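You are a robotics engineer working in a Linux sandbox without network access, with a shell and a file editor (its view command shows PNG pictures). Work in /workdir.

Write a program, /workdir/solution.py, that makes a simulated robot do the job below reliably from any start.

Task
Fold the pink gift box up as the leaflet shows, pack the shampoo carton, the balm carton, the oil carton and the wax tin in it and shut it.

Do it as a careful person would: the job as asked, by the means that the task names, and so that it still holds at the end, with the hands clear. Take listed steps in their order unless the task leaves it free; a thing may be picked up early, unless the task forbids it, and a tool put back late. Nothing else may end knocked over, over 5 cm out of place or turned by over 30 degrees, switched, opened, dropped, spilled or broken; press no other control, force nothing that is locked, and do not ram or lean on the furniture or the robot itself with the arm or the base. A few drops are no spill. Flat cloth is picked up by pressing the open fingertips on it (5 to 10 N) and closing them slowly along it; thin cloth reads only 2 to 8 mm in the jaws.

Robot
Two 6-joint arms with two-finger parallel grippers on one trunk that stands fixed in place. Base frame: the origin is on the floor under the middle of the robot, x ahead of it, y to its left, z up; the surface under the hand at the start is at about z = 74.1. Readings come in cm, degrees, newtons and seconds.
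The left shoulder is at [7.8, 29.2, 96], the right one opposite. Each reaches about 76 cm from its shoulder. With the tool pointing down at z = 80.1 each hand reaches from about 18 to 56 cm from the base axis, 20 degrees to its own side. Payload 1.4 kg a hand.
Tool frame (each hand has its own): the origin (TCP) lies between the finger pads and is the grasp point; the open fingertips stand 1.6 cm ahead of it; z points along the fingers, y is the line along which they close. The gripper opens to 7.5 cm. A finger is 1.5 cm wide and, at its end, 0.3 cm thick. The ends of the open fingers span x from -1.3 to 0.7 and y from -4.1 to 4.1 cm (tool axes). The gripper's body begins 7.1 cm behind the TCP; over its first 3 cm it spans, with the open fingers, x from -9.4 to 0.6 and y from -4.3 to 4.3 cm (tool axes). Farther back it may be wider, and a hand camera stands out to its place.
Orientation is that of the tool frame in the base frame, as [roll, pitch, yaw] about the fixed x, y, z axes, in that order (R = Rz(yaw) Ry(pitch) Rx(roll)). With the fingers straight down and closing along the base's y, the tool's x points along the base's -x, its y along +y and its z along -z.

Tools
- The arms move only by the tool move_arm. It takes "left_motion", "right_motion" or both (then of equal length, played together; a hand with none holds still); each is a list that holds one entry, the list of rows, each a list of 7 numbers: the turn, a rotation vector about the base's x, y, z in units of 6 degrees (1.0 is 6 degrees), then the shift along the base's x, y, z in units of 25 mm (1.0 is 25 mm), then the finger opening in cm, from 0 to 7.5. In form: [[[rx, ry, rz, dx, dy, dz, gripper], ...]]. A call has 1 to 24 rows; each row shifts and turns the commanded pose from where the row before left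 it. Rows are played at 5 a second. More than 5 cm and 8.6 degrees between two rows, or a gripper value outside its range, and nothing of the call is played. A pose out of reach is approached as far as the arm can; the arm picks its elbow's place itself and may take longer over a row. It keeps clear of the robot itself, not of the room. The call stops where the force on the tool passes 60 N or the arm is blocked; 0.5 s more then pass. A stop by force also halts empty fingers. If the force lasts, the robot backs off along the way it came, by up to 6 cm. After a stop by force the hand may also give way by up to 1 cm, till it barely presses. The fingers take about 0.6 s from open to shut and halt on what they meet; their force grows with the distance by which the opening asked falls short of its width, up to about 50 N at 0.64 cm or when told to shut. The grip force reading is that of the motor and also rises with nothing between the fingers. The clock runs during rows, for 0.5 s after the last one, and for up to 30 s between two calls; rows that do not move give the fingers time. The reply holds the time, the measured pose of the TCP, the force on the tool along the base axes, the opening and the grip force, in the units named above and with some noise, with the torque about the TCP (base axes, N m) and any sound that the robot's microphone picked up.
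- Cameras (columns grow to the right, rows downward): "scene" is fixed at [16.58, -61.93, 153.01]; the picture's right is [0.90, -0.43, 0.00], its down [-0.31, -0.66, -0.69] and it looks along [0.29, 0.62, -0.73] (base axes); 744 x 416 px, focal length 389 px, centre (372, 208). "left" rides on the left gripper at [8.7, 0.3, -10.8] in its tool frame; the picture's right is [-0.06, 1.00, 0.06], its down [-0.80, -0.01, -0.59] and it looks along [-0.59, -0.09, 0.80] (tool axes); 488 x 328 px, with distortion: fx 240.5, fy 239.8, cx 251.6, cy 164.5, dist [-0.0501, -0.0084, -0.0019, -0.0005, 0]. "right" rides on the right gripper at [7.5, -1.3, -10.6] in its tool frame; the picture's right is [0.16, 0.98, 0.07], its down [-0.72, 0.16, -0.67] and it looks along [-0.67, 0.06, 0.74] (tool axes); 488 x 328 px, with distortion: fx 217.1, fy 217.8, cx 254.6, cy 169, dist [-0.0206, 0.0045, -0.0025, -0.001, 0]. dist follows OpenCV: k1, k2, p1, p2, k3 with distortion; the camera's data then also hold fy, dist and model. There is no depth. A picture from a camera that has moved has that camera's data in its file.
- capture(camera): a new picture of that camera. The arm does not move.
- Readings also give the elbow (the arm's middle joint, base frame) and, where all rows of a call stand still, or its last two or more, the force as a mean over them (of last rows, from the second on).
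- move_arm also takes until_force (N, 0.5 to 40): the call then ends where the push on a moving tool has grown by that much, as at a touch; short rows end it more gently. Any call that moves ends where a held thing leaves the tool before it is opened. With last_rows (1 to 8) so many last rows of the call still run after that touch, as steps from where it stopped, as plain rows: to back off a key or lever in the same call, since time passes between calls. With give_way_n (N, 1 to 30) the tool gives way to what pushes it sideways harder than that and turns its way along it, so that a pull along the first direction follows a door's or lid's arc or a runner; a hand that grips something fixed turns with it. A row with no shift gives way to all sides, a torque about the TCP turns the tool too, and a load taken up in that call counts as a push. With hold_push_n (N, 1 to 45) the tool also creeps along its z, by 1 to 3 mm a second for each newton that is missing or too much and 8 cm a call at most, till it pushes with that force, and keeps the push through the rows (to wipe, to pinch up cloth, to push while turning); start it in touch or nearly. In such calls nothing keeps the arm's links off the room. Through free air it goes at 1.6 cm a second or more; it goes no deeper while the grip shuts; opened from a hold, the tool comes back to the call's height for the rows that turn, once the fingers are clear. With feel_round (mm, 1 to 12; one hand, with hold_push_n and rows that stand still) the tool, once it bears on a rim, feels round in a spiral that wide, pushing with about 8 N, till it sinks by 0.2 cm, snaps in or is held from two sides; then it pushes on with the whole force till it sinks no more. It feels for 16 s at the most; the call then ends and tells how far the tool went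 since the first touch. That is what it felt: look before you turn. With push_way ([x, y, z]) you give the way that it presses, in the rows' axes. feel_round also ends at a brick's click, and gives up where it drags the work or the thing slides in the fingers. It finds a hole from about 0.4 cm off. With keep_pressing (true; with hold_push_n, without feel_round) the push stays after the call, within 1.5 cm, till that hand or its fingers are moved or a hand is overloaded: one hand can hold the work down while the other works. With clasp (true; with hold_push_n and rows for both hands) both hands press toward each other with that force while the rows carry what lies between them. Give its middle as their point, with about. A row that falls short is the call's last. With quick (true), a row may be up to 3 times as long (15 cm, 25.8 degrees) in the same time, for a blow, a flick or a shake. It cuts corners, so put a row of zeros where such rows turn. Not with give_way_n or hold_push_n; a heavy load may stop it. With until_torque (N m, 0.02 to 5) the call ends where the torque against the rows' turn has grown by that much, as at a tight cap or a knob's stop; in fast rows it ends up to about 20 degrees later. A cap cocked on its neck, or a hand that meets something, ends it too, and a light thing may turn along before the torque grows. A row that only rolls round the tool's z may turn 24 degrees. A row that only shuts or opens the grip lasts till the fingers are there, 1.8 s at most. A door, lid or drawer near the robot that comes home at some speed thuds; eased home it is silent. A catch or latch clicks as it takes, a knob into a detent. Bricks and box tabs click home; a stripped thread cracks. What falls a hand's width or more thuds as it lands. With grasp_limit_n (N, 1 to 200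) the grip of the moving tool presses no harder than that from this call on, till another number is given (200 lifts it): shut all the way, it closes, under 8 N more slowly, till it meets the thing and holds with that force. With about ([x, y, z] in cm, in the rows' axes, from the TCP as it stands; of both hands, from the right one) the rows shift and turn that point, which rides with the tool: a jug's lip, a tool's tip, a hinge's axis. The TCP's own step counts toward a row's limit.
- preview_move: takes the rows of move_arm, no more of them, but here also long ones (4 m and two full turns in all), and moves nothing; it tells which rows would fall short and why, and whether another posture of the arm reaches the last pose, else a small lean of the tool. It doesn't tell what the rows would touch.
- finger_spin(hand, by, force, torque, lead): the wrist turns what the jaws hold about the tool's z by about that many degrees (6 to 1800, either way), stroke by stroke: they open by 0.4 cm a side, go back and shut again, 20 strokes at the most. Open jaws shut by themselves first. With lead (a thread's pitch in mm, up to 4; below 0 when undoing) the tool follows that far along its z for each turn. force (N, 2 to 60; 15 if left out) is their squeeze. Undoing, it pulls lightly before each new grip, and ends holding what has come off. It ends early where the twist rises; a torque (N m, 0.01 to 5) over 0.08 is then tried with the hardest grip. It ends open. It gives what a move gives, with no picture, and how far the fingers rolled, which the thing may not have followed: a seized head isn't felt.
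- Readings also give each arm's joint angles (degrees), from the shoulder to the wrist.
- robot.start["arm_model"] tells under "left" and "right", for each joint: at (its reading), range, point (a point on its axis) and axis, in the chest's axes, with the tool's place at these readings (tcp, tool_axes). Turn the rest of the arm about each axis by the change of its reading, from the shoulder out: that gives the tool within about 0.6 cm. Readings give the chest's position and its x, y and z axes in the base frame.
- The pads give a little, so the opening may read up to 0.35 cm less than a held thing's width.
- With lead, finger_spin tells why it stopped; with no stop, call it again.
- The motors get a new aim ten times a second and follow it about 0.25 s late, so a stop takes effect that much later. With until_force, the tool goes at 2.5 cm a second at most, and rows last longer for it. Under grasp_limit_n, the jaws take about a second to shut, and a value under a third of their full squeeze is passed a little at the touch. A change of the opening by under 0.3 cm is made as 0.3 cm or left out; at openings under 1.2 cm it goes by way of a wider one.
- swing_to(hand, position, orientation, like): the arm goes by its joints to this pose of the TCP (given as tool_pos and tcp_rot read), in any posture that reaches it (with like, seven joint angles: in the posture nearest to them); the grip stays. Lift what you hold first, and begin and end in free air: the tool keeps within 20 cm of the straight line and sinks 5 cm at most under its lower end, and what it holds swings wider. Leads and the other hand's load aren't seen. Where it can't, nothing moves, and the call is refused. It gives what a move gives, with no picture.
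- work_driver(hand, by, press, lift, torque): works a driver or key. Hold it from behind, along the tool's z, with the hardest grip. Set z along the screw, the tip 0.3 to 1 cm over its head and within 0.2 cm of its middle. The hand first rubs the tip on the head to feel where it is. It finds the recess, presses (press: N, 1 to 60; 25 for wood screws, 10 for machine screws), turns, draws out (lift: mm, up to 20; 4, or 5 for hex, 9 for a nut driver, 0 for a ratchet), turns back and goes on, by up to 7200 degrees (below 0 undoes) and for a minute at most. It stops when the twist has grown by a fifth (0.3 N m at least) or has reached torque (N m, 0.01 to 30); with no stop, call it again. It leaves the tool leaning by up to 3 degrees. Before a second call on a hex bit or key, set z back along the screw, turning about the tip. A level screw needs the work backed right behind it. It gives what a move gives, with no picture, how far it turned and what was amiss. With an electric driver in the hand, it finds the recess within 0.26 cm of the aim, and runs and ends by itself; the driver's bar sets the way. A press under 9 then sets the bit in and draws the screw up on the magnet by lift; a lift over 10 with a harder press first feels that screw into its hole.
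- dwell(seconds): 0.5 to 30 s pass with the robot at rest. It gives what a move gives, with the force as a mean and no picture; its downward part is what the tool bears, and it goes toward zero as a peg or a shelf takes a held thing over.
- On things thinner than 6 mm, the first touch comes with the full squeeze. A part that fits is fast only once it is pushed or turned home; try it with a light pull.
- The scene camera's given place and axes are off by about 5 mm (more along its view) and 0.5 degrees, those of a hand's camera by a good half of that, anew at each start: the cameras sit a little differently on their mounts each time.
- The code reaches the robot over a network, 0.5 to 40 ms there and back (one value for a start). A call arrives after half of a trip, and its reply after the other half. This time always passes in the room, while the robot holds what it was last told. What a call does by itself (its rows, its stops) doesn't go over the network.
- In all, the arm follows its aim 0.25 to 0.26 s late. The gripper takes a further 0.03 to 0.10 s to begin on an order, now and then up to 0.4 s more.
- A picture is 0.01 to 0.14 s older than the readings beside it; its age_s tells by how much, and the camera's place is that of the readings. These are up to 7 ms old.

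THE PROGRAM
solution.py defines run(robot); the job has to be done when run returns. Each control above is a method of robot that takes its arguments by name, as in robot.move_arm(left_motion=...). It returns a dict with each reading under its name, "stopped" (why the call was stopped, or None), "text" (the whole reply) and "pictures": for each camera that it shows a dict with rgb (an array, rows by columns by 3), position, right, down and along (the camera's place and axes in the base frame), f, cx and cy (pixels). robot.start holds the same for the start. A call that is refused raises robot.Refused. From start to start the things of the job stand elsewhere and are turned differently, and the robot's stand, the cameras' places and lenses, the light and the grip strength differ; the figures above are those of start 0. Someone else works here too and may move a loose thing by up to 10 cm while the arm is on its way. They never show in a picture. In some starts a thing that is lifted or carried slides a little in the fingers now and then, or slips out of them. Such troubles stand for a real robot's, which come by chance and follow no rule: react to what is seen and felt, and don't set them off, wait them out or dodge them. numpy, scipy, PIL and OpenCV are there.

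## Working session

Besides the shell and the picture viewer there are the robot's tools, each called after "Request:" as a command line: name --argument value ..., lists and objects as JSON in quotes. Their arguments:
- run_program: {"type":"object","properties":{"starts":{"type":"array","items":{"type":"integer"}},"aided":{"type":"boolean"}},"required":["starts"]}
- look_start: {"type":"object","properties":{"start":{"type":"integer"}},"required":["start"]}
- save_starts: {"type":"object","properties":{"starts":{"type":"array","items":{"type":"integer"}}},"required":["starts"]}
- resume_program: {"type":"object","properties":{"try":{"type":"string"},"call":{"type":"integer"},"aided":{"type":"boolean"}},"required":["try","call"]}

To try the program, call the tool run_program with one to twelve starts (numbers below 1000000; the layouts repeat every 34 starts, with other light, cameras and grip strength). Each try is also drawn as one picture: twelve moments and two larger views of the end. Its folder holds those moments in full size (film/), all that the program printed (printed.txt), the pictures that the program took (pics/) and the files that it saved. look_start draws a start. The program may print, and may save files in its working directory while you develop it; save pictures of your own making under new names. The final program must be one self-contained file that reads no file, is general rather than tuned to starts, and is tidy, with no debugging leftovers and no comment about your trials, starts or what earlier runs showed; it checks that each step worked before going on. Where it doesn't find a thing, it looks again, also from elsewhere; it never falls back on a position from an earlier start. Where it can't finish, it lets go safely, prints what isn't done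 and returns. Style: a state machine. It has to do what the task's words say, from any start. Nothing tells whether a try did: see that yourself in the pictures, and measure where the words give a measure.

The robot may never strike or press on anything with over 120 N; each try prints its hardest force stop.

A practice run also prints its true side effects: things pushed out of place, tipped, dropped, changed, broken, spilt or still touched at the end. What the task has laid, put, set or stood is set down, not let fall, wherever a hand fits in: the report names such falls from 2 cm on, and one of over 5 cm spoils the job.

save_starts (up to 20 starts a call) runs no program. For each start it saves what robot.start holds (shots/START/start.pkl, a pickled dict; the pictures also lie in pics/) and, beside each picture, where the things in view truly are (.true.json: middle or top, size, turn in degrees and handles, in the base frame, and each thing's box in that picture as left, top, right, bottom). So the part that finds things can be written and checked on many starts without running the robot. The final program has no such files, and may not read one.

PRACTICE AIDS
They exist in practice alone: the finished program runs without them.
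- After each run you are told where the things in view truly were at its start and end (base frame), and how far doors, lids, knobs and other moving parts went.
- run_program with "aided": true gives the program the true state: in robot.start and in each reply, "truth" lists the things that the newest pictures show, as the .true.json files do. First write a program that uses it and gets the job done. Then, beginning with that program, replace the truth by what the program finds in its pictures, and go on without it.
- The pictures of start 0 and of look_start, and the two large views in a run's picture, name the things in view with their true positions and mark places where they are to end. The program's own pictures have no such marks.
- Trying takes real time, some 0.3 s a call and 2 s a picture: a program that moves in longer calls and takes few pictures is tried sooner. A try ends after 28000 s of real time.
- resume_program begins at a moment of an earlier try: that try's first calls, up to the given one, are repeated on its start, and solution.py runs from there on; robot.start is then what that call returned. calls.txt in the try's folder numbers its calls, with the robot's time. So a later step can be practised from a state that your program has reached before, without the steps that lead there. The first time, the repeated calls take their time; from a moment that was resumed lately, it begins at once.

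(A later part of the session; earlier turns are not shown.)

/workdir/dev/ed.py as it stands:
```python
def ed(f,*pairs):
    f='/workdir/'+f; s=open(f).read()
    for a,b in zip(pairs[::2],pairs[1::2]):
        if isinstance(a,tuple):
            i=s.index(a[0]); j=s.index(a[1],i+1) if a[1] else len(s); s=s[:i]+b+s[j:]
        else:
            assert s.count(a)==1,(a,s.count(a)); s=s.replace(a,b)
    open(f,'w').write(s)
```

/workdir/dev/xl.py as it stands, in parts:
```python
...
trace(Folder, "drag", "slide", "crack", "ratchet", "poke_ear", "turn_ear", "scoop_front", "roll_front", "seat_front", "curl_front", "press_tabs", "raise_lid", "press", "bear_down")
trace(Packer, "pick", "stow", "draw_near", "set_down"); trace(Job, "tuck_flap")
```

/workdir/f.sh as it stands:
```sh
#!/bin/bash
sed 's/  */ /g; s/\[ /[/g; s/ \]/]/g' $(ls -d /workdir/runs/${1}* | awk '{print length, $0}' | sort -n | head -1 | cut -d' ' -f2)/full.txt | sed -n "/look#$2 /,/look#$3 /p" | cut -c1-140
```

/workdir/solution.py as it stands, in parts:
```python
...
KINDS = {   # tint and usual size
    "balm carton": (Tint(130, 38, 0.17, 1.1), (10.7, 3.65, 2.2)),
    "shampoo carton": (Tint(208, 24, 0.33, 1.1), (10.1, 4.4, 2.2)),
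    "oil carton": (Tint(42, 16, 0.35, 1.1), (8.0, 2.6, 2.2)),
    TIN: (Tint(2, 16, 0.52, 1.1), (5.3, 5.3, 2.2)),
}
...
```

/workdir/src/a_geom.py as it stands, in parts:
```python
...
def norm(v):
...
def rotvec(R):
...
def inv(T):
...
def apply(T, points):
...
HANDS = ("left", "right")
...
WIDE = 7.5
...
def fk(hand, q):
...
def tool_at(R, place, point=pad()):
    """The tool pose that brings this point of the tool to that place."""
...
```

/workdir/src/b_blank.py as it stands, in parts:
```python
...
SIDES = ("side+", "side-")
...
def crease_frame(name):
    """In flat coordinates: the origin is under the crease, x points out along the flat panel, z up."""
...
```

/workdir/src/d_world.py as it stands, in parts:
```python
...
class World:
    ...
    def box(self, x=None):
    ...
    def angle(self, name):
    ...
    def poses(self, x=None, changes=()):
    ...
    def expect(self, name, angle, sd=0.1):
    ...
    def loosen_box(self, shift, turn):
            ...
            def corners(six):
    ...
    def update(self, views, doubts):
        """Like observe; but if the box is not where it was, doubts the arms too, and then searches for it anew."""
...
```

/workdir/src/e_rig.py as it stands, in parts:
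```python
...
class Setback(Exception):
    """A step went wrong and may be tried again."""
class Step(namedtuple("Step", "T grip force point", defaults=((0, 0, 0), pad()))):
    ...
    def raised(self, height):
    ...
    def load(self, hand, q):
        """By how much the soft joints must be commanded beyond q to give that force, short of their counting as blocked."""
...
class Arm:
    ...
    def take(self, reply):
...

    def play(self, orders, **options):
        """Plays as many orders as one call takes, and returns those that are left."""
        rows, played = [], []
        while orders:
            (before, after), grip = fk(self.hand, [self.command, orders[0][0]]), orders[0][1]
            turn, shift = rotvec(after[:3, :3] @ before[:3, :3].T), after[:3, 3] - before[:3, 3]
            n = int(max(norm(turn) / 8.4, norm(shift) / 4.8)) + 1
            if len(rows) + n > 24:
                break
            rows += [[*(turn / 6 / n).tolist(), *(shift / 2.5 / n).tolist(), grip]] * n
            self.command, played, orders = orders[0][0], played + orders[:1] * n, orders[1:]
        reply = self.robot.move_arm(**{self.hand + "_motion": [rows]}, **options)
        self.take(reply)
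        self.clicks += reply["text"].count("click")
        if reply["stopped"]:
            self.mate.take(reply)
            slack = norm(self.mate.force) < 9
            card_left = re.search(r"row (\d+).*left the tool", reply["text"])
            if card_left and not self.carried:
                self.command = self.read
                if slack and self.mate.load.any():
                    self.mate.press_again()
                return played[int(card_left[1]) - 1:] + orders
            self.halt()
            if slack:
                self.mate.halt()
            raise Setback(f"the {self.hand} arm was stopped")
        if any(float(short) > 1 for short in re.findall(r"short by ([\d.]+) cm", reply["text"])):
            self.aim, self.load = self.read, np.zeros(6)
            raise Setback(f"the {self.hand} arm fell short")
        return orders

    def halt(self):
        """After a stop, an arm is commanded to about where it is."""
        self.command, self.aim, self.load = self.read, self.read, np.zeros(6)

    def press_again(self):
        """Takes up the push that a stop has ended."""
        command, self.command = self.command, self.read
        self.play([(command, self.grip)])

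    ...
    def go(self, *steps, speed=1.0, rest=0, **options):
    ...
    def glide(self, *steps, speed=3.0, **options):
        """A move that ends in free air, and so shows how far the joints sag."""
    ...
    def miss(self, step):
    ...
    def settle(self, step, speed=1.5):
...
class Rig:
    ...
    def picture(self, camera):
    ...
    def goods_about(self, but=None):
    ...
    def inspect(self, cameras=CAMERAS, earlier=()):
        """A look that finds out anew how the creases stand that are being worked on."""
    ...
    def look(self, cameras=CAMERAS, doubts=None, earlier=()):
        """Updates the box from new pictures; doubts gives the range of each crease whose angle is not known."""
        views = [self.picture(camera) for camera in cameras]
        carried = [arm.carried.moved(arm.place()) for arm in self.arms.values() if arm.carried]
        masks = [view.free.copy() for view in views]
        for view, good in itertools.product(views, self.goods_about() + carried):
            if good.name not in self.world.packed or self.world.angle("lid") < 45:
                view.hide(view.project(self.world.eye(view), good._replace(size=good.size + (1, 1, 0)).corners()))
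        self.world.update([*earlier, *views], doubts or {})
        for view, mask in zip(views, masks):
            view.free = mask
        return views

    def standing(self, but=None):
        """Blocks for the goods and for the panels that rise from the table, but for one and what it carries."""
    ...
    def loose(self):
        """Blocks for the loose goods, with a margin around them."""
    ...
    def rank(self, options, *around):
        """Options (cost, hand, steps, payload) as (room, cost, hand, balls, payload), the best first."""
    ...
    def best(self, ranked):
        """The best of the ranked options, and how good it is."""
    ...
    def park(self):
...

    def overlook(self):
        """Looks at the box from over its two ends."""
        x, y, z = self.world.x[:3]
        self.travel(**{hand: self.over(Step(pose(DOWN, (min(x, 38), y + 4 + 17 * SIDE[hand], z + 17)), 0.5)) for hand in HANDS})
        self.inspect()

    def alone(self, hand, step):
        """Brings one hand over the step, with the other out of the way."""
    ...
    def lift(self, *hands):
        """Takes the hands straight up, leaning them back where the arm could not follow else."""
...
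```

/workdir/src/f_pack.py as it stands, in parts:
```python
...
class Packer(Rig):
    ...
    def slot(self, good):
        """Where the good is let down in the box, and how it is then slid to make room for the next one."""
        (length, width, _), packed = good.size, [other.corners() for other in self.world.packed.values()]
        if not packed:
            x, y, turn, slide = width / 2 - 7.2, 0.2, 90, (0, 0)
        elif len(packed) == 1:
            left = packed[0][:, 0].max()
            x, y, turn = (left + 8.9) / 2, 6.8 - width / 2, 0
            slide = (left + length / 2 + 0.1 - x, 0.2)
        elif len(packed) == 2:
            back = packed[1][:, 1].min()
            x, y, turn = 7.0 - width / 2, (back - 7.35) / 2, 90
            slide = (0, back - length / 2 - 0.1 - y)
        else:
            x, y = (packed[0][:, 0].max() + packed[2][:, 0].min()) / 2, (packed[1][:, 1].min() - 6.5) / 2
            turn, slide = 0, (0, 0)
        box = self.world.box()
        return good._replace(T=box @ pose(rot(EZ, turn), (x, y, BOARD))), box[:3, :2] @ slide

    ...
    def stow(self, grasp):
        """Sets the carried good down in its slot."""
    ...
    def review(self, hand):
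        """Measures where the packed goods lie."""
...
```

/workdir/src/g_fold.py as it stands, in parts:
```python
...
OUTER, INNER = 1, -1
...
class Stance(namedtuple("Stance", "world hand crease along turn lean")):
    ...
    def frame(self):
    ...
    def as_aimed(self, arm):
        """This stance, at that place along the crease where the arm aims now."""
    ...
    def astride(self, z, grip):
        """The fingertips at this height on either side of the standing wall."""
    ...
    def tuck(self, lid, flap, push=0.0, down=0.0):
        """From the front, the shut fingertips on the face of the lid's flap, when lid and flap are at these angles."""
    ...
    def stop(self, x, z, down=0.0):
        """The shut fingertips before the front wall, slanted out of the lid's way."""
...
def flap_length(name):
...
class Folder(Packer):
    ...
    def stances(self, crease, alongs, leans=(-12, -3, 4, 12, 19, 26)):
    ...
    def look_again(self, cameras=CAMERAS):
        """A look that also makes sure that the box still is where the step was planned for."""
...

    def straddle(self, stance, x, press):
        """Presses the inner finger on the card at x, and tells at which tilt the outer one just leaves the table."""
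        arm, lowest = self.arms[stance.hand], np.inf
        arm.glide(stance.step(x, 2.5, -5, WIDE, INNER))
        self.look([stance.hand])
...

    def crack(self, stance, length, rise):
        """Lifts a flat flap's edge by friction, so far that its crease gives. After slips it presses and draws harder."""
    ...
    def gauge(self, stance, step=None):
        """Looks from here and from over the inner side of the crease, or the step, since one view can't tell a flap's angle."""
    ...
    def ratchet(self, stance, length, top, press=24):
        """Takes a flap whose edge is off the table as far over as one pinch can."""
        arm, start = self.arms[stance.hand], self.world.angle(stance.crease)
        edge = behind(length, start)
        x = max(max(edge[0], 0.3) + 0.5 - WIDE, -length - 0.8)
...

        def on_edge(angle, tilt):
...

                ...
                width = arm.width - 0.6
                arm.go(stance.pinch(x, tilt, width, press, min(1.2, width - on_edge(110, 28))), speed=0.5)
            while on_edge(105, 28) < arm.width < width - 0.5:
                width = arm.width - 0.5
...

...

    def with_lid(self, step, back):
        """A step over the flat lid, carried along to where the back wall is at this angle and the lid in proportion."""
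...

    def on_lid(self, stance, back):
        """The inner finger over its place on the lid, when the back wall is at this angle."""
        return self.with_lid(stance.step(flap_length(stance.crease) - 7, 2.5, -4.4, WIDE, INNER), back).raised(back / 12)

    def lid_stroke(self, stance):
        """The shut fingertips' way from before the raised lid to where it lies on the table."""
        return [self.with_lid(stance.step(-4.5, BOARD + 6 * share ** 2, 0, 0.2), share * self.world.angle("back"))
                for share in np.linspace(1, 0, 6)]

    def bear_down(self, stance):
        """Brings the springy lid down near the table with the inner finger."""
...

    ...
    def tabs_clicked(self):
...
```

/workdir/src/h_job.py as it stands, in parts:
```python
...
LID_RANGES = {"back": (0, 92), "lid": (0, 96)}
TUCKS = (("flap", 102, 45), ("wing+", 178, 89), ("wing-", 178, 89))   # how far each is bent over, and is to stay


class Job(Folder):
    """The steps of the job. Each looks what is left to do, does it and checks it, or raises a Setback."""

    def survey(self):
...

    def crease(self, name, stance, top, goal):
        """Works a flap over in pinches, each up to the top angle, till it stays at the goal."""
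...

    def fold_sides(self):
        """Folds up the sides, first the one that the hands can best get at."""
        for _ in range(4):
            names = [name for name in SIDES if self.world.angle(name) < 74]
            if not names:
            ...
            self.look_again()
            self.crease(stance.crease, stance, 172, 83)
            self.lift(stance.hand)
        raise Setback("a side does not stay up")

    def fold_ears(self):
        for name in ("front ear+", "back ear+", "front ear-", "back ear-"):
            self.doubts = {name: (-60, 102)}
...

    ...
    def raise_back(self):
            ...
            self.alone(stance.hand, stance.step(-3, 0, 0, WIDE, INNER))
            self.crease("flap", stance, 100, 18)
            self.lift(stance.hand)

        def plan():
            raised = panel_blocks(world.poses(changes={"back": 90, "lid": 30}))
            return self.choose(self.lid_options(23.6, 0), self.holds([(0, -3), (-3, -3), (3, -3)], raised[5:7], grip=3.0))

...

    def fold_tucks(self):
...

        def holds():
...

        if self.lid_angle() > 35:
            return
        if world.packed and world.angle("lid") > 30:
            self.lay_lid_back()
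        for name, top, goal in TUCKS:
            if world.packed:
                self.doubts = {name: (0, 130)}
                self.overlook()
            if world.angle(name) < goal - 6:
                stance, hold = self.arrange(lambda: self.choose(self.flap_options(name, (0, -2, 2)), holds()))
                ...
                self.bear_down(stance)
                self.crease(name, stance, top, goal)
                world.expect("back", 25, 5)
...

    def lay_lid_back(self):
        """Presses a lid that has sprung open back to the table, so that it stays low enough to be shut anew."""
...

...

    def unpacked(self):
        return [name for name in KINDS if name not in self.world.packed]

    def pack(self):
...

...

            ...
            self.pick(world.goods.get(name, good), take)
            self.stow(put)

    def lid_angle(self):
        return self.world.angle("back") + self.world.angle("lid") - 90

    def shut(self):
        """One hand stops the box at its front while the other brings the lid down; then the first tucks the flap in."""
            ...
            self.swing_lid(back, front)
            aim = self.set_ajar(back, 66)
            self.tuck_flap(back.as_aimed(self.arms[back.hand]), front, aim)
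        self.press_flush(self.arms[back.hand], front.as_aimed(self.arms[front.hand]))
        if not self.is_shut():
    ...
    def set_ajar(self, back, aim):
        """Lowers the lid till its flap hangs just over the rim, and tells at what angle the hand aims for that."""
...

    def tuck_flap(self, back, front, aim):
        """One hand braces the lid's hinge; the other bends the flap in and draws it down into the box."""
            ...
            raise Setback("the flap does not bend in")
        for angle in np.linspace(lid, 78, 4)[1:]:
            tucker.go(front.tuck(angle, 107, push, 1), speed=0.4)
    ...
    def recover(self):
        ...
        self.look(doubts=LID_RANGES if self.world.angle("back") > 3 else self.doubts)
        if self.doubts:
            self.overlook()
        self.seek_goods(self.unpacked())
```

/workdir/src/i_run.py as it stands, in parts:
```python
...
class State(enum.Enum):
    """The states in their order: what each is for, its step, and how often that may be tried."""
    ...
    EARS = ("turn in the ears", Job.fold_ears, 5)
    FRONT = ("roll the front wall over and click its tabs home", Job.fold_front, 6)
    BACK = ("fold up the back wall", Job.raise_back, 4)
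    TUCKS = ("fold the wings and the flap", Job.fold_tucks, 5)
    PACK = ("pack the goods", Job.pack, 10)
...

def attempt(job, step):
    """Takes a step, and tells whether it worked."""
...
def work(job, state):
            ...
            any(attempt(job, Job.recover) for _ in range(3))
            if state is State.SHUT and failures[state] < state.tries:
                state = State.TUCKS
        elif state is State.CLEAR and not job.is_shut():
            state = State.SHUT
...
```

```bash
cd /workdir && cp -r src dev/old/src_105 && cat > /tmp/e.py <<'E'
exec(open('dev/ed.py').read())
ed('src/e_rig.py',
("    def play(self, orders", "    def halt(self):"),
'''    def play(self, orders, **options):
        """Plays as many orders as one call takes, and returns those that are left."""
        rows, played = [], [(self.command, self.grip)]
        while orders:
            (before, after), (command, grip) = fk(self.hand, [self.command, orders[0][0]]), orders[0]
            turn, shift = rotvec(after[:3, :3] @ before[:3, :3].T), after[:3, 3] - before[:3, 3]
            n = int(max(norm(turn) / 8.4, norm(shift) / 4.8)) + 1
            if len(rows) + n > 24:
                break
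            rows += [[*(turn / 6 / n).tolist(), *(shift / 2.5 / n).tolist(), grip]] * n
            played += [(between, grip) for between in np.linspace(self.command, command, n + 1)[1:]]
            self.command, orders = command, orders[1:]
        reply = self.robot.move_arm(**{self.hand + "_motion": [rows]}, **options)
        self.take(reply)
        self.clicks += reply["text"].count("click")
        if reply["stopped"]:
            return self.after_stop(reply, played) + orders
        short = re.search(r"row (\\d+):[^)]*short by ([\\d.]+) cm and ([\\d.]+) deg", reply["text"])
        return self.after_shortfall(played, int(short[1]), float(short[2]), float(short[3])) + orders if short else orders

    def after_stop(self, reply, played):
        """The rows still to play, if the call ended only because the card left the jaws."""
        self.mate.take(reply)
        slack = norm(self.mate.force) < 9
        card_left = re.search(r"row (\\d+).*left the tool", reply["text"])
        if card_left and not self.carried:
            self.command = self.read
            if slack and self.mate.load.any():
                self.mate.press_again()
            return played[int(card_left[1]):]
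        self.halt()
        if slack:
            self.mate.halt()
        raise Setback(f"the {self.hand} arm was stopped")

    def after_shortfall(self, played, row, cm, degrees):
        """The rows still to play after one that fell short by a little, and so ended the call."""
        (before, _), (after, _) = played[row - 1:row + 1]
        length = norm(np.diff(fk(self.hand, [before, after])[:, :3, 3], axis=0)[0])
        self.command = after + (before - after) * min(cm / (length + 0.01), 1)
        if cm > 1 or degrees > 6:
            self.aim, self.load = self.read, np.zeros(6)
            raise Setback(f"the {self.hand} arm fell short")
        return played[row + 1:]

''',
'''    def overlook(self):
        """Looks at the box from over its two ends."""
        x, y, z = self.world.x[:3]
''','''    def overlook(self):
        """Looks at the box from afar while no arm hides it, and from over its two ends."""
        self.park()
        (x, y, z), afar = self.world.x[:3], self.picture("scene")
''',
'''0.5)) for hand in HANDS})
        self.inspect()
''','''0.5)) for hand in HANDS})
        return [afar, *self.inspect(HANDS, [afar])]
''',
'''        masks = [view.free.copy() for view in views]
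        for view, good in itertools.product(views, self.goods_about() + carried):
''','''        masks = {view: view.free.copy() for view in (*earlier, *views)}
        for view, good in itertools.product(masks, self.goods_about() + carried):
''',
'''        self.world.update([*earlier, *views], doubts or {})
        for view, mask in zip(views, masks):
''','''        self.world.update(list(masks), doubts or {})
        for view, mask in masks.items():
''')
ed('src/f_pack.py',
"slide = (left + length / 2 + 0.1 - x, 0.2)","slide = (min(left + 0.1, 7.1 - length) + length / 2 - x, 0.2)")
ed('src/g_fold.py',
'''        """Takes a flap whose edge is off the table as far over as one pinch can."""
        arm, start = self.arms[stance.hand], self.world.angle(stance.crease)
''','''        """Takes a flap whose edge is off the table as far over as one pinch can, up to the top angle."""
        arm, start, upright = self.arms[stance.hand], self.world.angle(stance.crease), min(top, 100)
''',
"width - on_edge(110, 28)","width - on_edge(upright + 10, 28)",
"while on_edge(105, 28) <","while on_edge(upright + 5, 28) <",
("    def with_lid(self","    def bear_down("),
'''    def on_lid(self, stance, back):
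        """The inner finger over its place on the lid, when the back wall is at this angle and the lid in proportion."""
        world, step = self.world, stance.step(flap_length(stance.crease) - 7, 2.5, -4.4, WIDE, INNER)
        place = apply(inv(world.box()) @ step.T, step.point)
        lid = world.poses(changes={"back": back, "lid": world.angle("lid") * back / max(world.angle("back"), 1)})["lid"]
        return step._replace(T=tool_at(step.T[:3, :3], apply(lid, place), step.point)).raised(back / 12)

''',
'''    def straddle(self''','''    def spread(self, side, y):
        """Slides the jaws down a side wall at y and opens them, which pushes a good there away from the wall."""
        along = apply(inv(crease_frame(side)), (0, np.clip(y, -4.5, 4.5), 0))[1]
        stance = self.best(self.rank([(cost, s.hand, [s.astride(7, 3.5), s.astride(1.5, 3.0)], s)
                                      for cost, s in self.stances(side, [along])], self.loose(), self.standing()))[1]
        if stance:
            arm = self.arms[stance.hand]
            self.alone(stance.hand, stance.astride(7, 3.5))
            self.look_again([stance.hand, "scene"])
            arm.settle(stance.astride(5.8, 3.5))
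            arm.go(*[stance.astride(*way) for way in ((3.5, 3.0), (3.5, 0.5), (1.7, 0.7), (1.5, 2.8))], speed=0.3, rest=2)
            self.lift(stance.hand)
            self.world.loosen_box(0.8, 2)
            self.review(stance.hand)

    def straddle(self''')
ed('src/h_job.py',
'''TUCKS = (("flap", 102, 45), ("wing+", 178, 89), ("wing-", 178, 89))   # how far each is bent over, and is to stay
''','''TUCKS = (("flap", 102, 45, 39), ("wing+", 178, 89, 83), ("wing-", 178, 89, 83))   # bent over to, to stay at, at least
''',
("    def crease(self","    def fold_sides"),
'''    def crease(self, stance, top, goal, least):
        """Works a flap over in pinches, each up to the top angle, till it stays at the goal or gains no more."""
        world, name, place = self.world, stance.crease, self.world.x[:2].copy()
        for _ in range(14):
            before = world.angle(name)
            self.doubts = {name: (0, 36 if before < 7 else min(goal + 36, 102))}
            if name in SIDES and before > 50:
                self.doubts = {name: (32, 96), "&".join(ears_of(name)): (-52, 0)}
            if before >= goal:
                return
            if norm(world.x[:2] - place) > 3.5:
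                raise Setback("the box has crept away")
            if before < 7:
                self.crack(stance, flap_length(name), 2.7)
            else:
                self.ratchet(stance, flap_length(name), top)
            self.gauge(stance)
            self.slips += world.angle(name) < 4
            if least < world.angle(name) < before + 1.5:
                return
        raise Setback(f"the {name.strip('+-')} does not stay up")

''',
'''

class Job(Folder):''','''

def ears_of(side):
    return "front ear" + side[-1], "back ear" + side[-1]


class Job(Folder):''',
"names = [name for name in SIDES if self.world.angle(name) < 74]","names = [name for name in SIDES if self.world.angle(name) < 80 and max(map(self.world.angle, ears_of(name))) < 35]",
"self.crease(stance.crease, stance, 172, 83)","self.crease(stance, 172, 86, 78)",
'''        raise Setback("a side does not stay up")
''','''        if min(map(self.world.angle, SIDES)) < 74:
            raise Setback("a side does not stay up")
''',
'''for name in ("front ear+", "back ear+", "front ear-", "back ear-"):''','''for name in ears_of("side+") + ears_of("side-"):''',
'self.crease("flap", stance, 100, 18)','self.crease(stance, 55, 18, 18)',
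"self.holds([(0, -3), (-3, -3), (3, -3)], raised[5:7], grip=3.0)","self.holds([(x, y) for x in (0, -3, 3) for y in (-3, -4.2)], raised[5:7], grip=3.0)",
'''        if self.lid_angle() > 35:
            return
        if world.packed and world.angle("lid") > 30:
            self.lay_lid_back()
        for name, top, goal in TUCKS:
''','''        if world.packed and world.angle("lid") > 30:
            return
        for name, top, goal, least in TUCKS:
''',
"if world.angle(name) < goal - 6:","if world.angle(name) < least:",
"self.crease(name, stance, top, goal)","self.crease(stance, top, goal, least)",
("    def lay_lid_back","    def unpacked"),"",
'''            self.stow(put)
''','''            self.stow(put)
        for name, (side, sign) in itertools.product(KINDS, (("side+", 1), ("side-", -1))):
            x, y, _ = max(world.packed[name].corners(), key=lambda corner: sign * corner[0])
            if sign * x > 7.9 and self.lid_angle() < 15:   # it lies in the way of the lid's wing
                self.spread(side, (y + world.packed[name].place()[1]) / 2)
''',
'''            aim = self.set_ajar(back, 66)
            self.tuck_flap(back.as_aimed(self.arms[back.hand]), front, aim)
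''','''            self.tuck_flap(back, front)
''',
("    def tuck_flap(self","        for angle in np.linspace(lid, 78, 4)"),
'''    def bend_flap(self, back, front, aim, lower):
        """One hand braces the lid's hinge while the other bends the flap in. Tells the lid's angle and the push."""
        world, pusher, tucker = self.world, self.arms[back.hand], self.arms[front.hand]
        tucker.settle(front.tuck(self.lid_angle(), world.angle("flap") - 10).raised(1.2))
        self.look([front.hand])
        lid, push = self.lid_angle() + lower, 1.0
        tucker.settle(front.tuck(lid, world.angle("flap") - 15))
        for bends in ((*np.linspace(world.angle("flap"), 104, 5)[1:], 104), (104, 104)):
            back, front = back.as_aimed(pusher), front.as_aimed(tucker)
            for flap in bends:
                step = front.tuck(lid, flap, push)
                tucker.go(step, speed=0.4)
                push = np.clip(push + 3 * tucker.miss(step) @ front.frame()[:3, 0] + (flap < 100), 1, 11)
                pusher.go(back.lower(aim, np.interp(flap, (55, 90), (2.2, 1)), max(push - 2.5, 0)))
            world.loosen_box(0.4, 1)
            world.expect("lid", world.angle("lid"), 4)
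            self.look(doubts={"flap": (40, 120)})
        return lid, push

    def tuck_flap(self, back, front):
        """Bends the flap in, anew and nearer to its edge if the finger slid off, and draws it down into the box."""
        world, pusher, tucker = self.world, self.arms[back.hand], self.arms[front.hand]
        aim, rest = 66, world.angle("flap")
        for lower in (0, 1.5, 3):
            aim = self.set_ajar(back, aim)
            lid, push = self.bend_flap(back, front, aim, lower)
            back, front = back.as_aimed(pusher), front.as_aimed(tucker)
            if world.angle("flap") >= 85:
                break
            tucker.go(front.tuck(lid, 80), speed=0.4)
            pusher.go(back.lower(aim, 2.2), speed=0.4)
            tucker.glide(front.tuck(lid, rest - 25), front.stop(4, 9), speed=0.6)
            world.expect("flap", rest, 4)
        else:
            raise Setback("the flap does not bend in")
''',
'''        if self.doubts:
            self.overlook()
''','''        if self.doubts:
            views = self.overlook()
            for side in SIDES if self.world.match < 0.7 and not self.tabs_clicked() else ():
                self.world.update(views, {side: (0, 96)})
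''')
ed('src/i_run.py',
"Job.fold_front, 6","Job.fold_front, 8","Job.raise_back, 4","Job.raise_back, 6","Job.fold_tucks, 5","Job.fold_tucks, 8",
'''def attempt(job''','''RETREAT = {State.EARS: State.SIDES, State.SHUT: State.TUCKS}   # after a setback, what is checked again first


def attempt(job''',
'''            if state is State.SHUT and failures[state] < state.tries:
                state = State.TUCKS
''','''            if failures[state] < state.tries:
                state = RETREAT.get(state, state)
''')
E
python3 /tmp/e.py && sed -i 's/trace(Job, "tuck_flap")/trace(Job, "bend_flap", "spread")/' dev/xl.py && ./mk.py x2 105_start1 pack SHUT && grep -n "CAMERAS =\|^SIDES\|^HANDS" src/*.py
```

```text
105_start1 call 1284
src/a_geom.py:99:HANDS = ("left", "right")
src/a_geom.py:100:CAMERAS = (*HANDS, "scene")
src/b_blank.py:44:SIDES = ("side+", "side-")
```

```bash
cd /workdir && ./mk.py x2 105_start1 126 SHUT
```

```text
105_start1 call 1142
```

Request:
resume_program --try "105_start1" --call 1142 --aided true

```text
start 1: the program ran to its end; ended at 1720 s after 112 calls; force stops 1, the hardest at 60 N; side effects: none; picture: runs/106_start1/film.png
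truly, at the start (base frame, cm): pink gift box middle [50.0, -9.0, 74.9], turned -7.0 degrees; shampoo carton middle [46.9, -35.9, 75.9], turned 14.0 degrees; pink gift box inside top [50.0, -8.9, 75.1], turned -7.0 degrees; balm carton middle [45.9, -46.4, 76.0], turned 150.0 degrees; oil carton middle [56.2, 32.2, 75.9], turned -156.0 degrees; wax tin middle [35.9, 27.6, 76.0], turned -88.0 degrees; pink gift box left front ear middle [37.2, -18.3, 74.9], turned to -0.0 degrees (shut 90.0, open 0.0); pink gift box inner wall middle [48.0, -24.8, 74.9], turned to 0.0 degrees (shut 90.0, open 0.0); pink gift box wall top middle [48.3, -22.1, 74.9], turned to -0.0 degrees (shut 90.0, open 0.0); pink gift box left side middle [38.5, -7.6, 74.9], turned to 0.0 degrees (shut 90.0, open 0.0); pink gift box front wall middle [48.7, -19.5, 74.9], turned to -0.0 degrees (shut 90.0, open 0.0); pink gift box left back ear middle [39.9, 2.8, 74.9], turned to 0.0 degrees (shut 90.0, open 0.0); pink gift box left lid wing middle [42.1, 13.0, 74.9], turned to 0.0 degrees (shut 90.0, open 0.0); pink gift box right front ear middle [60.1, -21.1, 74.9], turned to -0.0 degrees (shut 90.0, open 0.0); pink gift box back wall middle [51.3, 1.4, 74.9], turned to -0.0 degrees (shut 90.0, open 0.0); pink gift box lid middle [52.5, 11.3, 74.9], turned to 0.0 degrees (shut 90.0, open 0.0)
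truly, at the end (base frame, cm): pink gift box wall top middle [49.5, -17.0, 79.7], turned to 81.1 degrees (shut 90.0, open 0.0); pink gift box left side middle [38.3, -12.5, 77.3], turned to 89.8 degrees (shut 90.0, open 0.0); pink gift box left lid wing middle [38.5, -12.0, 77.6], turned to 87.8 degrees (shut 90.0, open 0.0); pink gift box front wall middle [49.6, -17.4, 77.3], turned to 89.5 degrees (shut 90.0, open 0.0); pink gift box inner wall middle [49.3, -16.7, 77.4], turned to 98.9 degrees (shut 90.0, open 0.0); pink gift box lid flap middle [49.2, -16.3, 77.4], turned to 84.5 degrees (shut 90.0, open 0.0); pink gift box lid middle [46.7, -8.9, 79.5], turned to 94.0 degrees (shut 90.0, open 0.0); pink gift box back wall middle [44.3, -1.8, 77.3], turned to 87.4 degrees (shut 90.0, open 0.0); pink gift box right side middle [55.6, -6.7, 77.3], turned to 89.4 degrees (shut 90.0, open 0.0)
truly, parts that move: pink gift box left front ear turns from 90 (shut) to 0 (open) degrees: -0 at the start, -13.3 to 172 on the way, 89.6 at the end; pink gift box inner wall turns from 90 (shut) to 0 (open) degrees: 0 at the start, 0 to 108.5 on the way, 98.9 at the end; pink gift box wall top turns from 90 (shut) to 0 (open) degrees: -0 at the start, -0.3 to 96.3 on the way, 81.1 at the end; pink gift box left side turns from 90 (shut) to 0 (open) degrees: 0 at the start, 0 to 141.1 on the way, 89.8 at the end; pink gift box front wall turns from 90 (shut) to 0 (open) degrees: -0 at the start, -0.1 to 91.6 on the way, 89.5 at the end; pink gift box left back ear turns from 90 (shut) to 0 (open) degrees: 0 at the start, -13.7 to 172 on the way, 89.4 at the end; pink gift box left lid wing turns from 90 (shut) to 0 (open) degrees: 0 at the start, 0 to 172 on the way, 87.8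 at the end; pink gift box right front ear turns from 90 (shut) to 0 (open) degrees: -0 at the start, -21.8 to 172 on the way, 89.6 at the end
```

```bash
cd /workdir && cat > g.sh <<'E'
# g.sh [run] : lines with changes of truth, from the newest (or that) run
d=$(ls -d /workdir/runs/${1:-[0-9]}* | tail -1); [ -n "$1" ] && d=$(ls -d /workdir/runs/${1}* | awk '{print length, $0}' | sort -n | head -1 | cut -d' ' -f2)
sed 's/  */ /g; s/\[ /[/g; s/ \]/]/g' $d/full.txt | grep -v "^ [lr] .*/[0-9]* $" | cut -c1-150
E
chmod +x g.sh; ./g.sh | tail -42
```

```text
 r [1.9 -7.6 9.9] m [-0.1 0.1 -0.] F [5 0 0] g0.2/0 flap=64
 l [-1.3 3.2 7.5] m [-0. 0.1 0.2] F [-1 0 0] g6.2/0 lid=67 flap=60
 r [2. -7.3 9.7] m [0.1 -0.1 0.2] F [1 2 0] g0.2/0 flap=63
 r [2.1 -7. 9.2] m [0.1 -0.3 -0.] F [1 2 -1] g0.2/0 back=88 lid=72 flap=69
 r [2.1 -6.5 8.8] m [0.2 -0.2 -0.2] F [-2 5 -2] g0.2/0 be-=89 back=85 lid=76 flap=86 box=46.2,-9.1,12,t0
 r [2.3 -6.4 8.6] m [0.3 -0.1 -0.4] F [-2 7 -3] g0.1/0 lid=79 flap=68
 l [-1.2 3.5 7.1] m [0. 0.4 -0.2] F [0 -6 -3] g6.3/2 flap=64
 look#4 c1183 lrs 0.74 [-0.2 0.4 -0.3 -0.2] flap:70/64
 r [1.5 -6.6 9.1] m [0.4 -0.4 0.1] F [3 6 -2] g0.2/0 lid=77
 look#5 c1190 lrs 0.76 [-0. 0.6 -0.3 1.3] flap:70/63
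 r [0.9 -7.5 9.9] m [0.3 -0.2 0.3] F [3 0 -1] g0.2/0 lid=75 flap=60
 l [-2. 3.3 6.9] m [-0.7 0.1 -0.4] F [-2 2 -1] g6.2/0 flap=56
 look#6 c1196 lrs 0.76 [-0.2 0.3 -0.2 -0.1] back:85/85 lid:75/75
 l [-1. 3.7 7.2] m [-0.4 0.4 -0.4] F [1 -1 -3] g6.5/0 back=87 lid=69 box=46.8,-10.2,17,t0
 look#7 c1200 lrs 0.76 [-0.2 0.3 -0.2 -0.6] back:88/87 lid:68/69
 bend_flap left back 1.4 -90 35 right front 0.6 90 4 61.9 1.5
 look#8 c1204 r 0.92 [-0.2 0.3 -0.2 -0.5] 
 r [0.7 -7.7 10.] m [0.1 0.2 0.9] F [-6 3 0] g0.2/0 back=85 lid=72
 r [0.7 -7.3 9.3] m [0.1 0.2 0.6] F [-4 3 -1] g0.2/0 lid=74 flap=59
 r [0.7 -7.1 9.] m [0. -0.1 0.6] F [-2 2 -1] g0.2/0 flap=65
 r [0.8 -6.6 8.9] m [0.2 -0.1 0.8] F [-1 5 0] g0.2/0 flap=78 box=46.8,-9.9,17,t0
 r [0.8 -6.5 8.8] m [0.2 -0. 0.7] F [-3 5 -1] g0.2/0 flap=82
 look#9 c1220 lrs 0.77 [-0.2 0.4 -0.2 -0.1] flap:82/82
 r [0.7 -6.8 8.7] m [0.3 -0.3 0.6] F [-4 5 -2] g0.2/0 flap=88
 l [-1.3 3.6 7.3] m [-0.1 0.4 -0.3] F [0 -1 1] g6.6/0 flap=85 box=46.8,-9.6,18,t0
 r [0.5 -6.5 8.6] m [0.1 -0. 0.5] F [-1 6 -2] g0.2/0 flap=88
 look#10 c1227 lrs 0.76 [-0.2 0.4 -0.2 -0.4] flap:88/88
 r [0.3 -6.8 7.3] m [0.1 -0.3 0.2] F [-1 6 -1] g0.2/0 lid=79 flap=96
 l [-1.4 3.9 6.7] m [-0.3 0.8 -0.6] F [0 -3 -1] g6.3/0 flap=88 box=46.7,-9.1,19,t0
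 r [0.4 -6.6 5.6] m [0.2 0.1 0.4] F [1 3 -2] g0.2/0 lid=82 flap=94
 r [0.3 -8.7 8.4] m [0.1 0.1 0.6] F [0 0 -1] g0.2/0 flap=91
 l [-1.1 2.8 5.3] m [-0. 0.2 -0.2] F [0 -1 -3] g6.0/1 back=87 lid=94 flap=86 box=47.0,-9.6,19,t0
 look#11 c1239 lrs 0.84 [-0.3 0.3 -0.2 -0.6] lid:90/94
 r [0.2 -7.7 5.2] m [-0. 0. 0.2] F [-2 -1 -12] g1.8/0 flap=84
 look#12 c1249 lrs 0.82 [-0.3 0.2 -0.3 -0.8] back:85/87 lid:94/94 flap:90/84
CK shut c1249 t=1708 fe-=90 inner=99 rim=81 s-=90 front=90 be-=89 w-=88 fe+=90 back=87 lid=94 flap=84 w+=94 be+=90 s+=89 box=47.0,-9.6,19,t0
 cpu 16
== clear_up
 look#13 c1254 lrs 0.84 [-0.3 0.2 -0.3 -0.7] back:87/87 lid:93/94 flap:90/84
CK clear_up c1254 t=1720 fe-=90 inner=99 rim=81 s-=90 front=90 be-=89 w-=88 fe+=90 back=87 lid=94 flap=84 w+=94 be+=90 s+=89 box=47.0,-9.6,19,t0
 cpu 4
END call 1254 t=1720 fe-=90 inner=99 rim=81 s-=90 front=90 be-=89 w-=88 fe+=90 back=87 lid=94 flap=84 w+=94 be+=90 s+=89 box=47.0,-9.6,19,t0
```

```bash
cd /workdir && ./f.sh 106 2 4 | head -12;  ./f.sh 106 7 9 | head -14; grep -n "STICTION\|STIFFNESS\|GEAR_GIVE" src/a_geom.py
```

```text
 look#2 c1167 lrs 0.70 [-0.1 0.2 -0.3 -0.4] back:92/90 lid:61/63
 bend_flap left back 2 -90 35 right front 2 90 4 66 0
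 r [2. -8.1 12.1] m [0. -0.1 -0.1] F [-3 0 0] g0.2/0 
 look#3 c1169 r 0.92 [-0.1 0.3 -0.3 -0.2] 
 r [2. -8.2 11.2] m [-0. -0.1 0.] F [0 0 0] g0.2/0 
 r [1.9 -7.6 9.9] m [-0.1 0.1 -0.] F [5 0 0] g0.2/0 flap=64
 l [-1.3 3.2 7.5] m [-0. 0.1 0.2] F [-1 0 0] g6.2/0 lid=67 flap=60
 r [2. -7.3 9.7] m [0.1 -0.1 0.2] F [1 2 0] g0.2/0 flap=63
 l [-1.3 3.2 7.4] m [-0. 0.1 0.1] F [1 -2 -2] g6.2/0 
 r [2.1 -7. 9.2] m [0.1 -0.3 -0.] F [1 2 -1] g0.2/0 back=88 lid=72 flap=69
 l [-1.3 3.3 7.3] m [-0. 0.2 0.] F [1 -4 0] g6.2/1 
 r [2.1 -6.5 8.8] m [0.2 -0.2 -0.2] F [-2 5 -2] g0.2/0 be-=89 back=85 lid=76 flap=86 box=46.2,-9.1,12,t0
 look#7 c1200 lrs 0.76 [-0.2 0.3 -0.2 -0.6] back:88/87 lid:68/69
 bend_flap left back 1.4 -90 35 right front 0.6 90 4 61.9 1.5
 r [0.7 -8.5 11.7] m [0.1 -0.2 0.1] F [3 -1 0] g0.2/0 
 r [0.5 -8.3 11.5] m [-0.1 -0. -0.1] F [2 0 0] g0.2/0 
 r [0.6 -8.3 11.4] m [-0. -0. -0.3] F [-7 3 1] g0.2/0 
 look#8 c1204 r 0.92 [-0.2 0.3 -0.2 -0.5] 
 r [0.4 -8.5 9.9] m [-0.2 0. -0.3] F [1 0 0] g0.2/0 
 r [0.5 -8.4 10.] m [-0.1 0.1 -0.3] F [0 1 1] g0.2/0 
 r [0.6 -8.4 10.2] m [-0. 0. -0.1] F [-4 2 0] g0.2/0 
 r [0.7 -7.7 10.] m [0.1 0.2 0.9] F [-6 3 0] g0.2/0 back=85 lid=72
 l [-1.3 3.9 7.2] m [-0.3 0.6 -0.4] F [1 -3 -2] g6.5/0 
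 r [0.7 -7.3 9.3] m [0.1 0.2 0.6] F [-4 3 -1] g0.2/0 lid=74 flap=59
 l [-1.1 3.6 7.4] m [-0.1 0.3 -0.3] F [-1 2 0] g6.5/0 
 r [0.7 -7.1 9.] m [0. -0.1 0.6] F [-2 2 -1] g0.2/0 flap=65
106:STIFFNESS = np.array([80.0, 80.0, 80.0, 10.0, 10.0, 10.0]) * RAD   # N m for each degree
107:STICTION = np.array([0.12, 0.38, 0.28, 0.22, 0.2, 0.22])           # how far a joint trails its command
108:GEAR_GIVE = 0.07                                                   # unread give, as a share of the read one
```

```bash
cd /workdir && cat > /tmp/e.py <<'E'
exec(open('dev/ed.py').read())
ed('src/h_job.py',
"lid, push = self.lid_angle() + lower, 1.0","lid, push, lag = self.lid_angle() + lower, 1.0, 0.0",
'''                tucker.go(step, speed=0.4)
''','''                tucker.go(step.raised(-lag), speed=0.4)
                lag = np.clip(lag + 0.7 * tucker.miss(step)[2], 0, 1)
''',
"np.interp(flap, (55, 90), (2.2, 1))","0.7",
"for lower in (0, 1.5, 3):","for lower in (1.5, 3, 0):",
'("flap", 102, 45, 39)','("flap", 110, 50, 45)')
E
python3 /tmp/e.py; ./mk.py x2 105_start1 126 SHUT
```

```text
105_start1 call 1142
```

Request:
resume_program --try "105_start1" --call 1142 --aided true

```text
start 1: the program ran to its end; ended at 1718 s after 75 calls; force stops 0; side effects: care box lid is still touched; picture: runs/107_start1/film.png
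truly, at the start (base frame, cm): pink gift box middle [50.0, -9.0, 74.9], turned -7.0 degrees; shampoo carton middle [46.9, -35.9, 75.9], turned 14.0 degrees; pink gift box inside top [50.0, -8.9, 75.1], turned -7.0 degrees; balm carton middle [45.9, -46.4, 76.0], turned 150.0 degrees; oil carton middle [56.2, 32.2, 75.9], turned -156.0 degrees; wax tin middle [35.9, 27.6, 76.0], turned -88.0 degrees; pink gift box left front ear middle [37.2, -18.3, 74.9], turned to -0.0 degrees (shut 90.0, open 0.0); pink gift box inner wall middle [48.0, -24.8, 74.9], turned to 0.0 degrees (shut 90.0, open 0.0); pink gift box wall top middle [48.3, -22.1, 74.9], turned to -0.0 degrees (shut 90.0, open 0.0); pink gift box left side middle [38.5, -7.6, 74.9], turned to 0.0 degrees (shut 90.0, open 0.0); pink gift box front wall middle [48.7, -19.5, 74.9], turned to -0.0 degrees (shut 90.0, open 0.0); pink gift box left back ear middle [39.9, 2.8, 74.9], turned to 0.0 degrees (shut 90.0, open 0.0); pink gift box left lid wing middle [42.1, 13.0, 74.9], turned to 0.0 degrees (shut 90.0, open 0.0); pink gift box right front ear middle [60.1, -21.1, 74.9], turned to -0.0 degrees (shut 90.0, open 0.0); pink gift box back wall middle [51.3, 1.4, 74.9], turned to -0.0 degrees (shut 90.0, open 0.0); pink gift box lid middle [52.5, 11.3, 74.9], turned to 0.0 degrees (shut 90.0, open 0.0)
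truly, at the end (base frame, cm): pink gift box middle [47.7, -27.9, 74.9], turned 19.0 degrees; shampoo carton middle [46.6, -22.0, 76.2], turned 18.0 degrees; pink gift box inside top [47.6, -27.7, 75.1], turned 19.0 degrees; balm carton middle [41.4, -31.0, 76.3], turned -70.0 degrees; oil carton middle [53.3, -27.1, 76.2], turned 110.0 degrees; wax tin middle [46.2, -29.9, 76.3], turned -38.0 degrees; pink gift box lid middle [44.4, -18.3, 86.5], turned to 39.5 degrees (shut 90.0, open 0.0); pink gift box wall top middle [50.3, -35.3, 79.6], turned to 94.7 degrees (shut 90.0, open 0.0); pink gift box right lid wing middle [53.1, -17.2, 86.6], turned to 94.2 degrees (shut 90.0, open 0.0); pink gift box back wall middle [44.6, -18.9, 76.9], turned to 55.6 degrees (shut 90.0, open 0.0); pink gift box right back ear middle [51.2, -18.2, 77.3], turned to 87.3 degrees (shut 90.0, open 0.0); pink gift box left side middle [39.1, -30.9, 77.3], turned to 89.8 degrees (shut 90.0, open 0.0); pink gift box inner wall middle [50.2, -34.9, 77.3], turned to 84.4 degrees (shut 90.0, open 0.0); pink gift box front wall middle [50.4, -35.6, 77.3], turned to 89.4 degrees (shut 90.0, open 0.0); pink gift box left back ear middle [39.0, -22.6, 77.3], turned to 88.6 degrees (shut 90.0, open 0.0); pink gift box lid flap middle [45.1, -20.4, 95.3], turned to 46.3 degrees (shut 90.0, open 0.0)
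truly, parts that move: pink gift box left front ear turns from 90 (shut) to 0 (open) degrees: -0 at the start, -0 to -0 on the way, -0 at the end; pink gift box inner wall turns from 90 (shut) to 0 (open) degrees: 0 at the start, 0 to 99.2 on the way, 84.4 at the end; pink gift box wall top turns from 90 (shut) to 0 (open) degrees: -0 at the start, -0 to 95 on the way, 94.7 at the end; pink gift box left side turns from 90 (shut) to 0 (open) degrees: 0 at the start, 0 to 89.8 on the way, 89.8 at the end; pink gift box front wall turns from 90 (shut) to 0 (open) degrees: -0 at the start, -0 to 89.5 on the way, 89.4 at the end; pink gift box left back ear turns from 90 (shut) to 0 (open) degrees: 0 at the start, 0 to 91.2 on the way, 88.6 at the end; pink gift box left lid wing turns from 90 (shut) to 0 (open) degrees: 0 at the start, 0 to 87.6 on the way, 87.6 at the end; pink gift box right front ear turns from 90 (shut) to 0 (open) degrees: -0 at the start, -0 to 89.6 on the way, 89.6 at the end
```

```bash
cd /workdir && ./g.sh | tail -n +8 | head -30 | cut -c1-110; ./mk.py x1
```

```text
 l [-2.1 14.2 8.4] m [-0.1 0.2 -0.1] F [0 1 2] g0.1/0 back=56 lid=1 box=45.5,-9.2,12,t0
 l [-2.1 3.1 7.6] m [-0.1 0. 0.3] F [2 -4 -3] g6.2/0 w-=88 back=91 lid=62 box=45.1,-9.5,16,t0
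 look#2 c1168 lrs 0.74 [-0.1 0.2 -0.3 -0.7] back:90/90 lid:63/62
 bend_flap left back 2 -90 35 right front 2 90 4 66 1.5
 look#3 c1171 r 0.95 [-0.1 0.3 -0.3 -0.5] 
 r [2.1 -8.1 10.2] m [0.1 -0.3 0.5] F [-3 1 -1] g0.2/0 lid=64 flap=60
 l [-0.5 3.2 7.7] m [-0.2 0.1 0.4] F [0 -2 0] g6.2/0 flap=62
 r [2.2 -7.9 9.3] m [0.2 -0.6 0.4] F [-7 3 0] g0.2/0 lid=66 flap=71
 l [-0.6 3. 7.7] m [-0.3 -0.2 0.4] F [-1 -2 2] g6.2/1 flap=75 box=45.4,-9.8,16,t0
 r [2.2 -7.7 8.9] m [0.2 -0.9 0.4] F [-6 4 -1] g0.2/0 flap=82
 l [-1.5 2.4 7.7] m [-1.2 -0.7 0.5] F [1 -7 -1] g6.3/2 flap=92 box=45.3,-10.4,20,t0
 r [2.5 -7.5 8.7] m [0.6 -1.2 0.3] F [-1 3 0] g0.2/0 back=87 flap=100 box=45.8,-10.7,22,t0
 l [-1.5 -0.9 11.2] m [-1.2 -4. 3.9] F [1 -1 0] g6.2/0 back=63 lid=43 flap=57 box=49.5,-17.9,30,t0
 r [2.5 -6.5 8.7] m [0.5 -0.2 0.3] F [-1 1 0] g0.2/0 back=61 box=49.7,-18.4,30,t0
 look#4 c1185 lrs 0.09 [-4.4 8.9 -0.3 -14.2] back:88/61 lid:55/42 flap:103/56
 l [-1.6 -1. 11.7] m [-1. -4.1 4.4] F [0 0 0] g6.2/0 back=63
 look#5 c1192 lrs 0.26 [-0.2 0.1 -0.3 0.2] back:95/63 lid:48/42 flap:112/56
 r [1.1 1.9 1.5] m [0.3 8.3 -6.] F [3 -5 -34] g0.1/0 inner=84 rim=95 back=57 lid=41 box=51.8,-18.7,29,t0
 l [0.2 0.1 10.6] m [-1.6 -2.8 3.8] F [0 -8 -3] g6.3/1 back=90 lid=52
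 r [1.5 2.4 2.5] m [0.7 9. -3.8] F [3 1 -31] g0.0/0 back=87 flap=44 box=52.5,-19.4,24,t0
 l [0.1 -1.7 11.5] m [-1.7 -4.5 5.] F [2 -6 -2] g6.2/0 lid=58
 >> the right wrist leant on something, up to 6 N
 r [1. 1. 1.6] m [0.2 7.7 -3.6] F [3 0 -35] g0.0/0 back=84 lid=55 box=54.2,-19.4,30,t0
 l [0.9 0.7 9.] m [-0.8 -2. 3.] F [1 -2 -2] g6.0/0 be-=89 back=82 lid=63
 >> the right wrist leant on something, up to 8 N
 r [-1. -4.4 1.5] m [-1.8 4.5 -6.2] F [3 2 -40] g0.0/0 back=55 lid=39 be+=87 box=52.8,-26.5,21,t0
 l [0.9 4. 3.2] m [-0.9 1.4 -2.2] F [0 -6 0] g6.0/0 back=52 lid=41
 r [-7.1 -7.6 10.5] m [-0. 0.2 -0.] F [-1 0 0] g1.8/0 back=55 lid=39 flap=46 box=47.7,-27.9,19,t0
 look#6 c1208 lrs 0.46 [-0.4 0.4 -0.3 0.4] inner:99/84 rim:80/95 back:101/55 lid:76/39 flap:90/46
 l [4.8 15.3 2.2] m [-0.1 0.2 -0.5] F [-1 3 0] g6.0/0 lid=41
```

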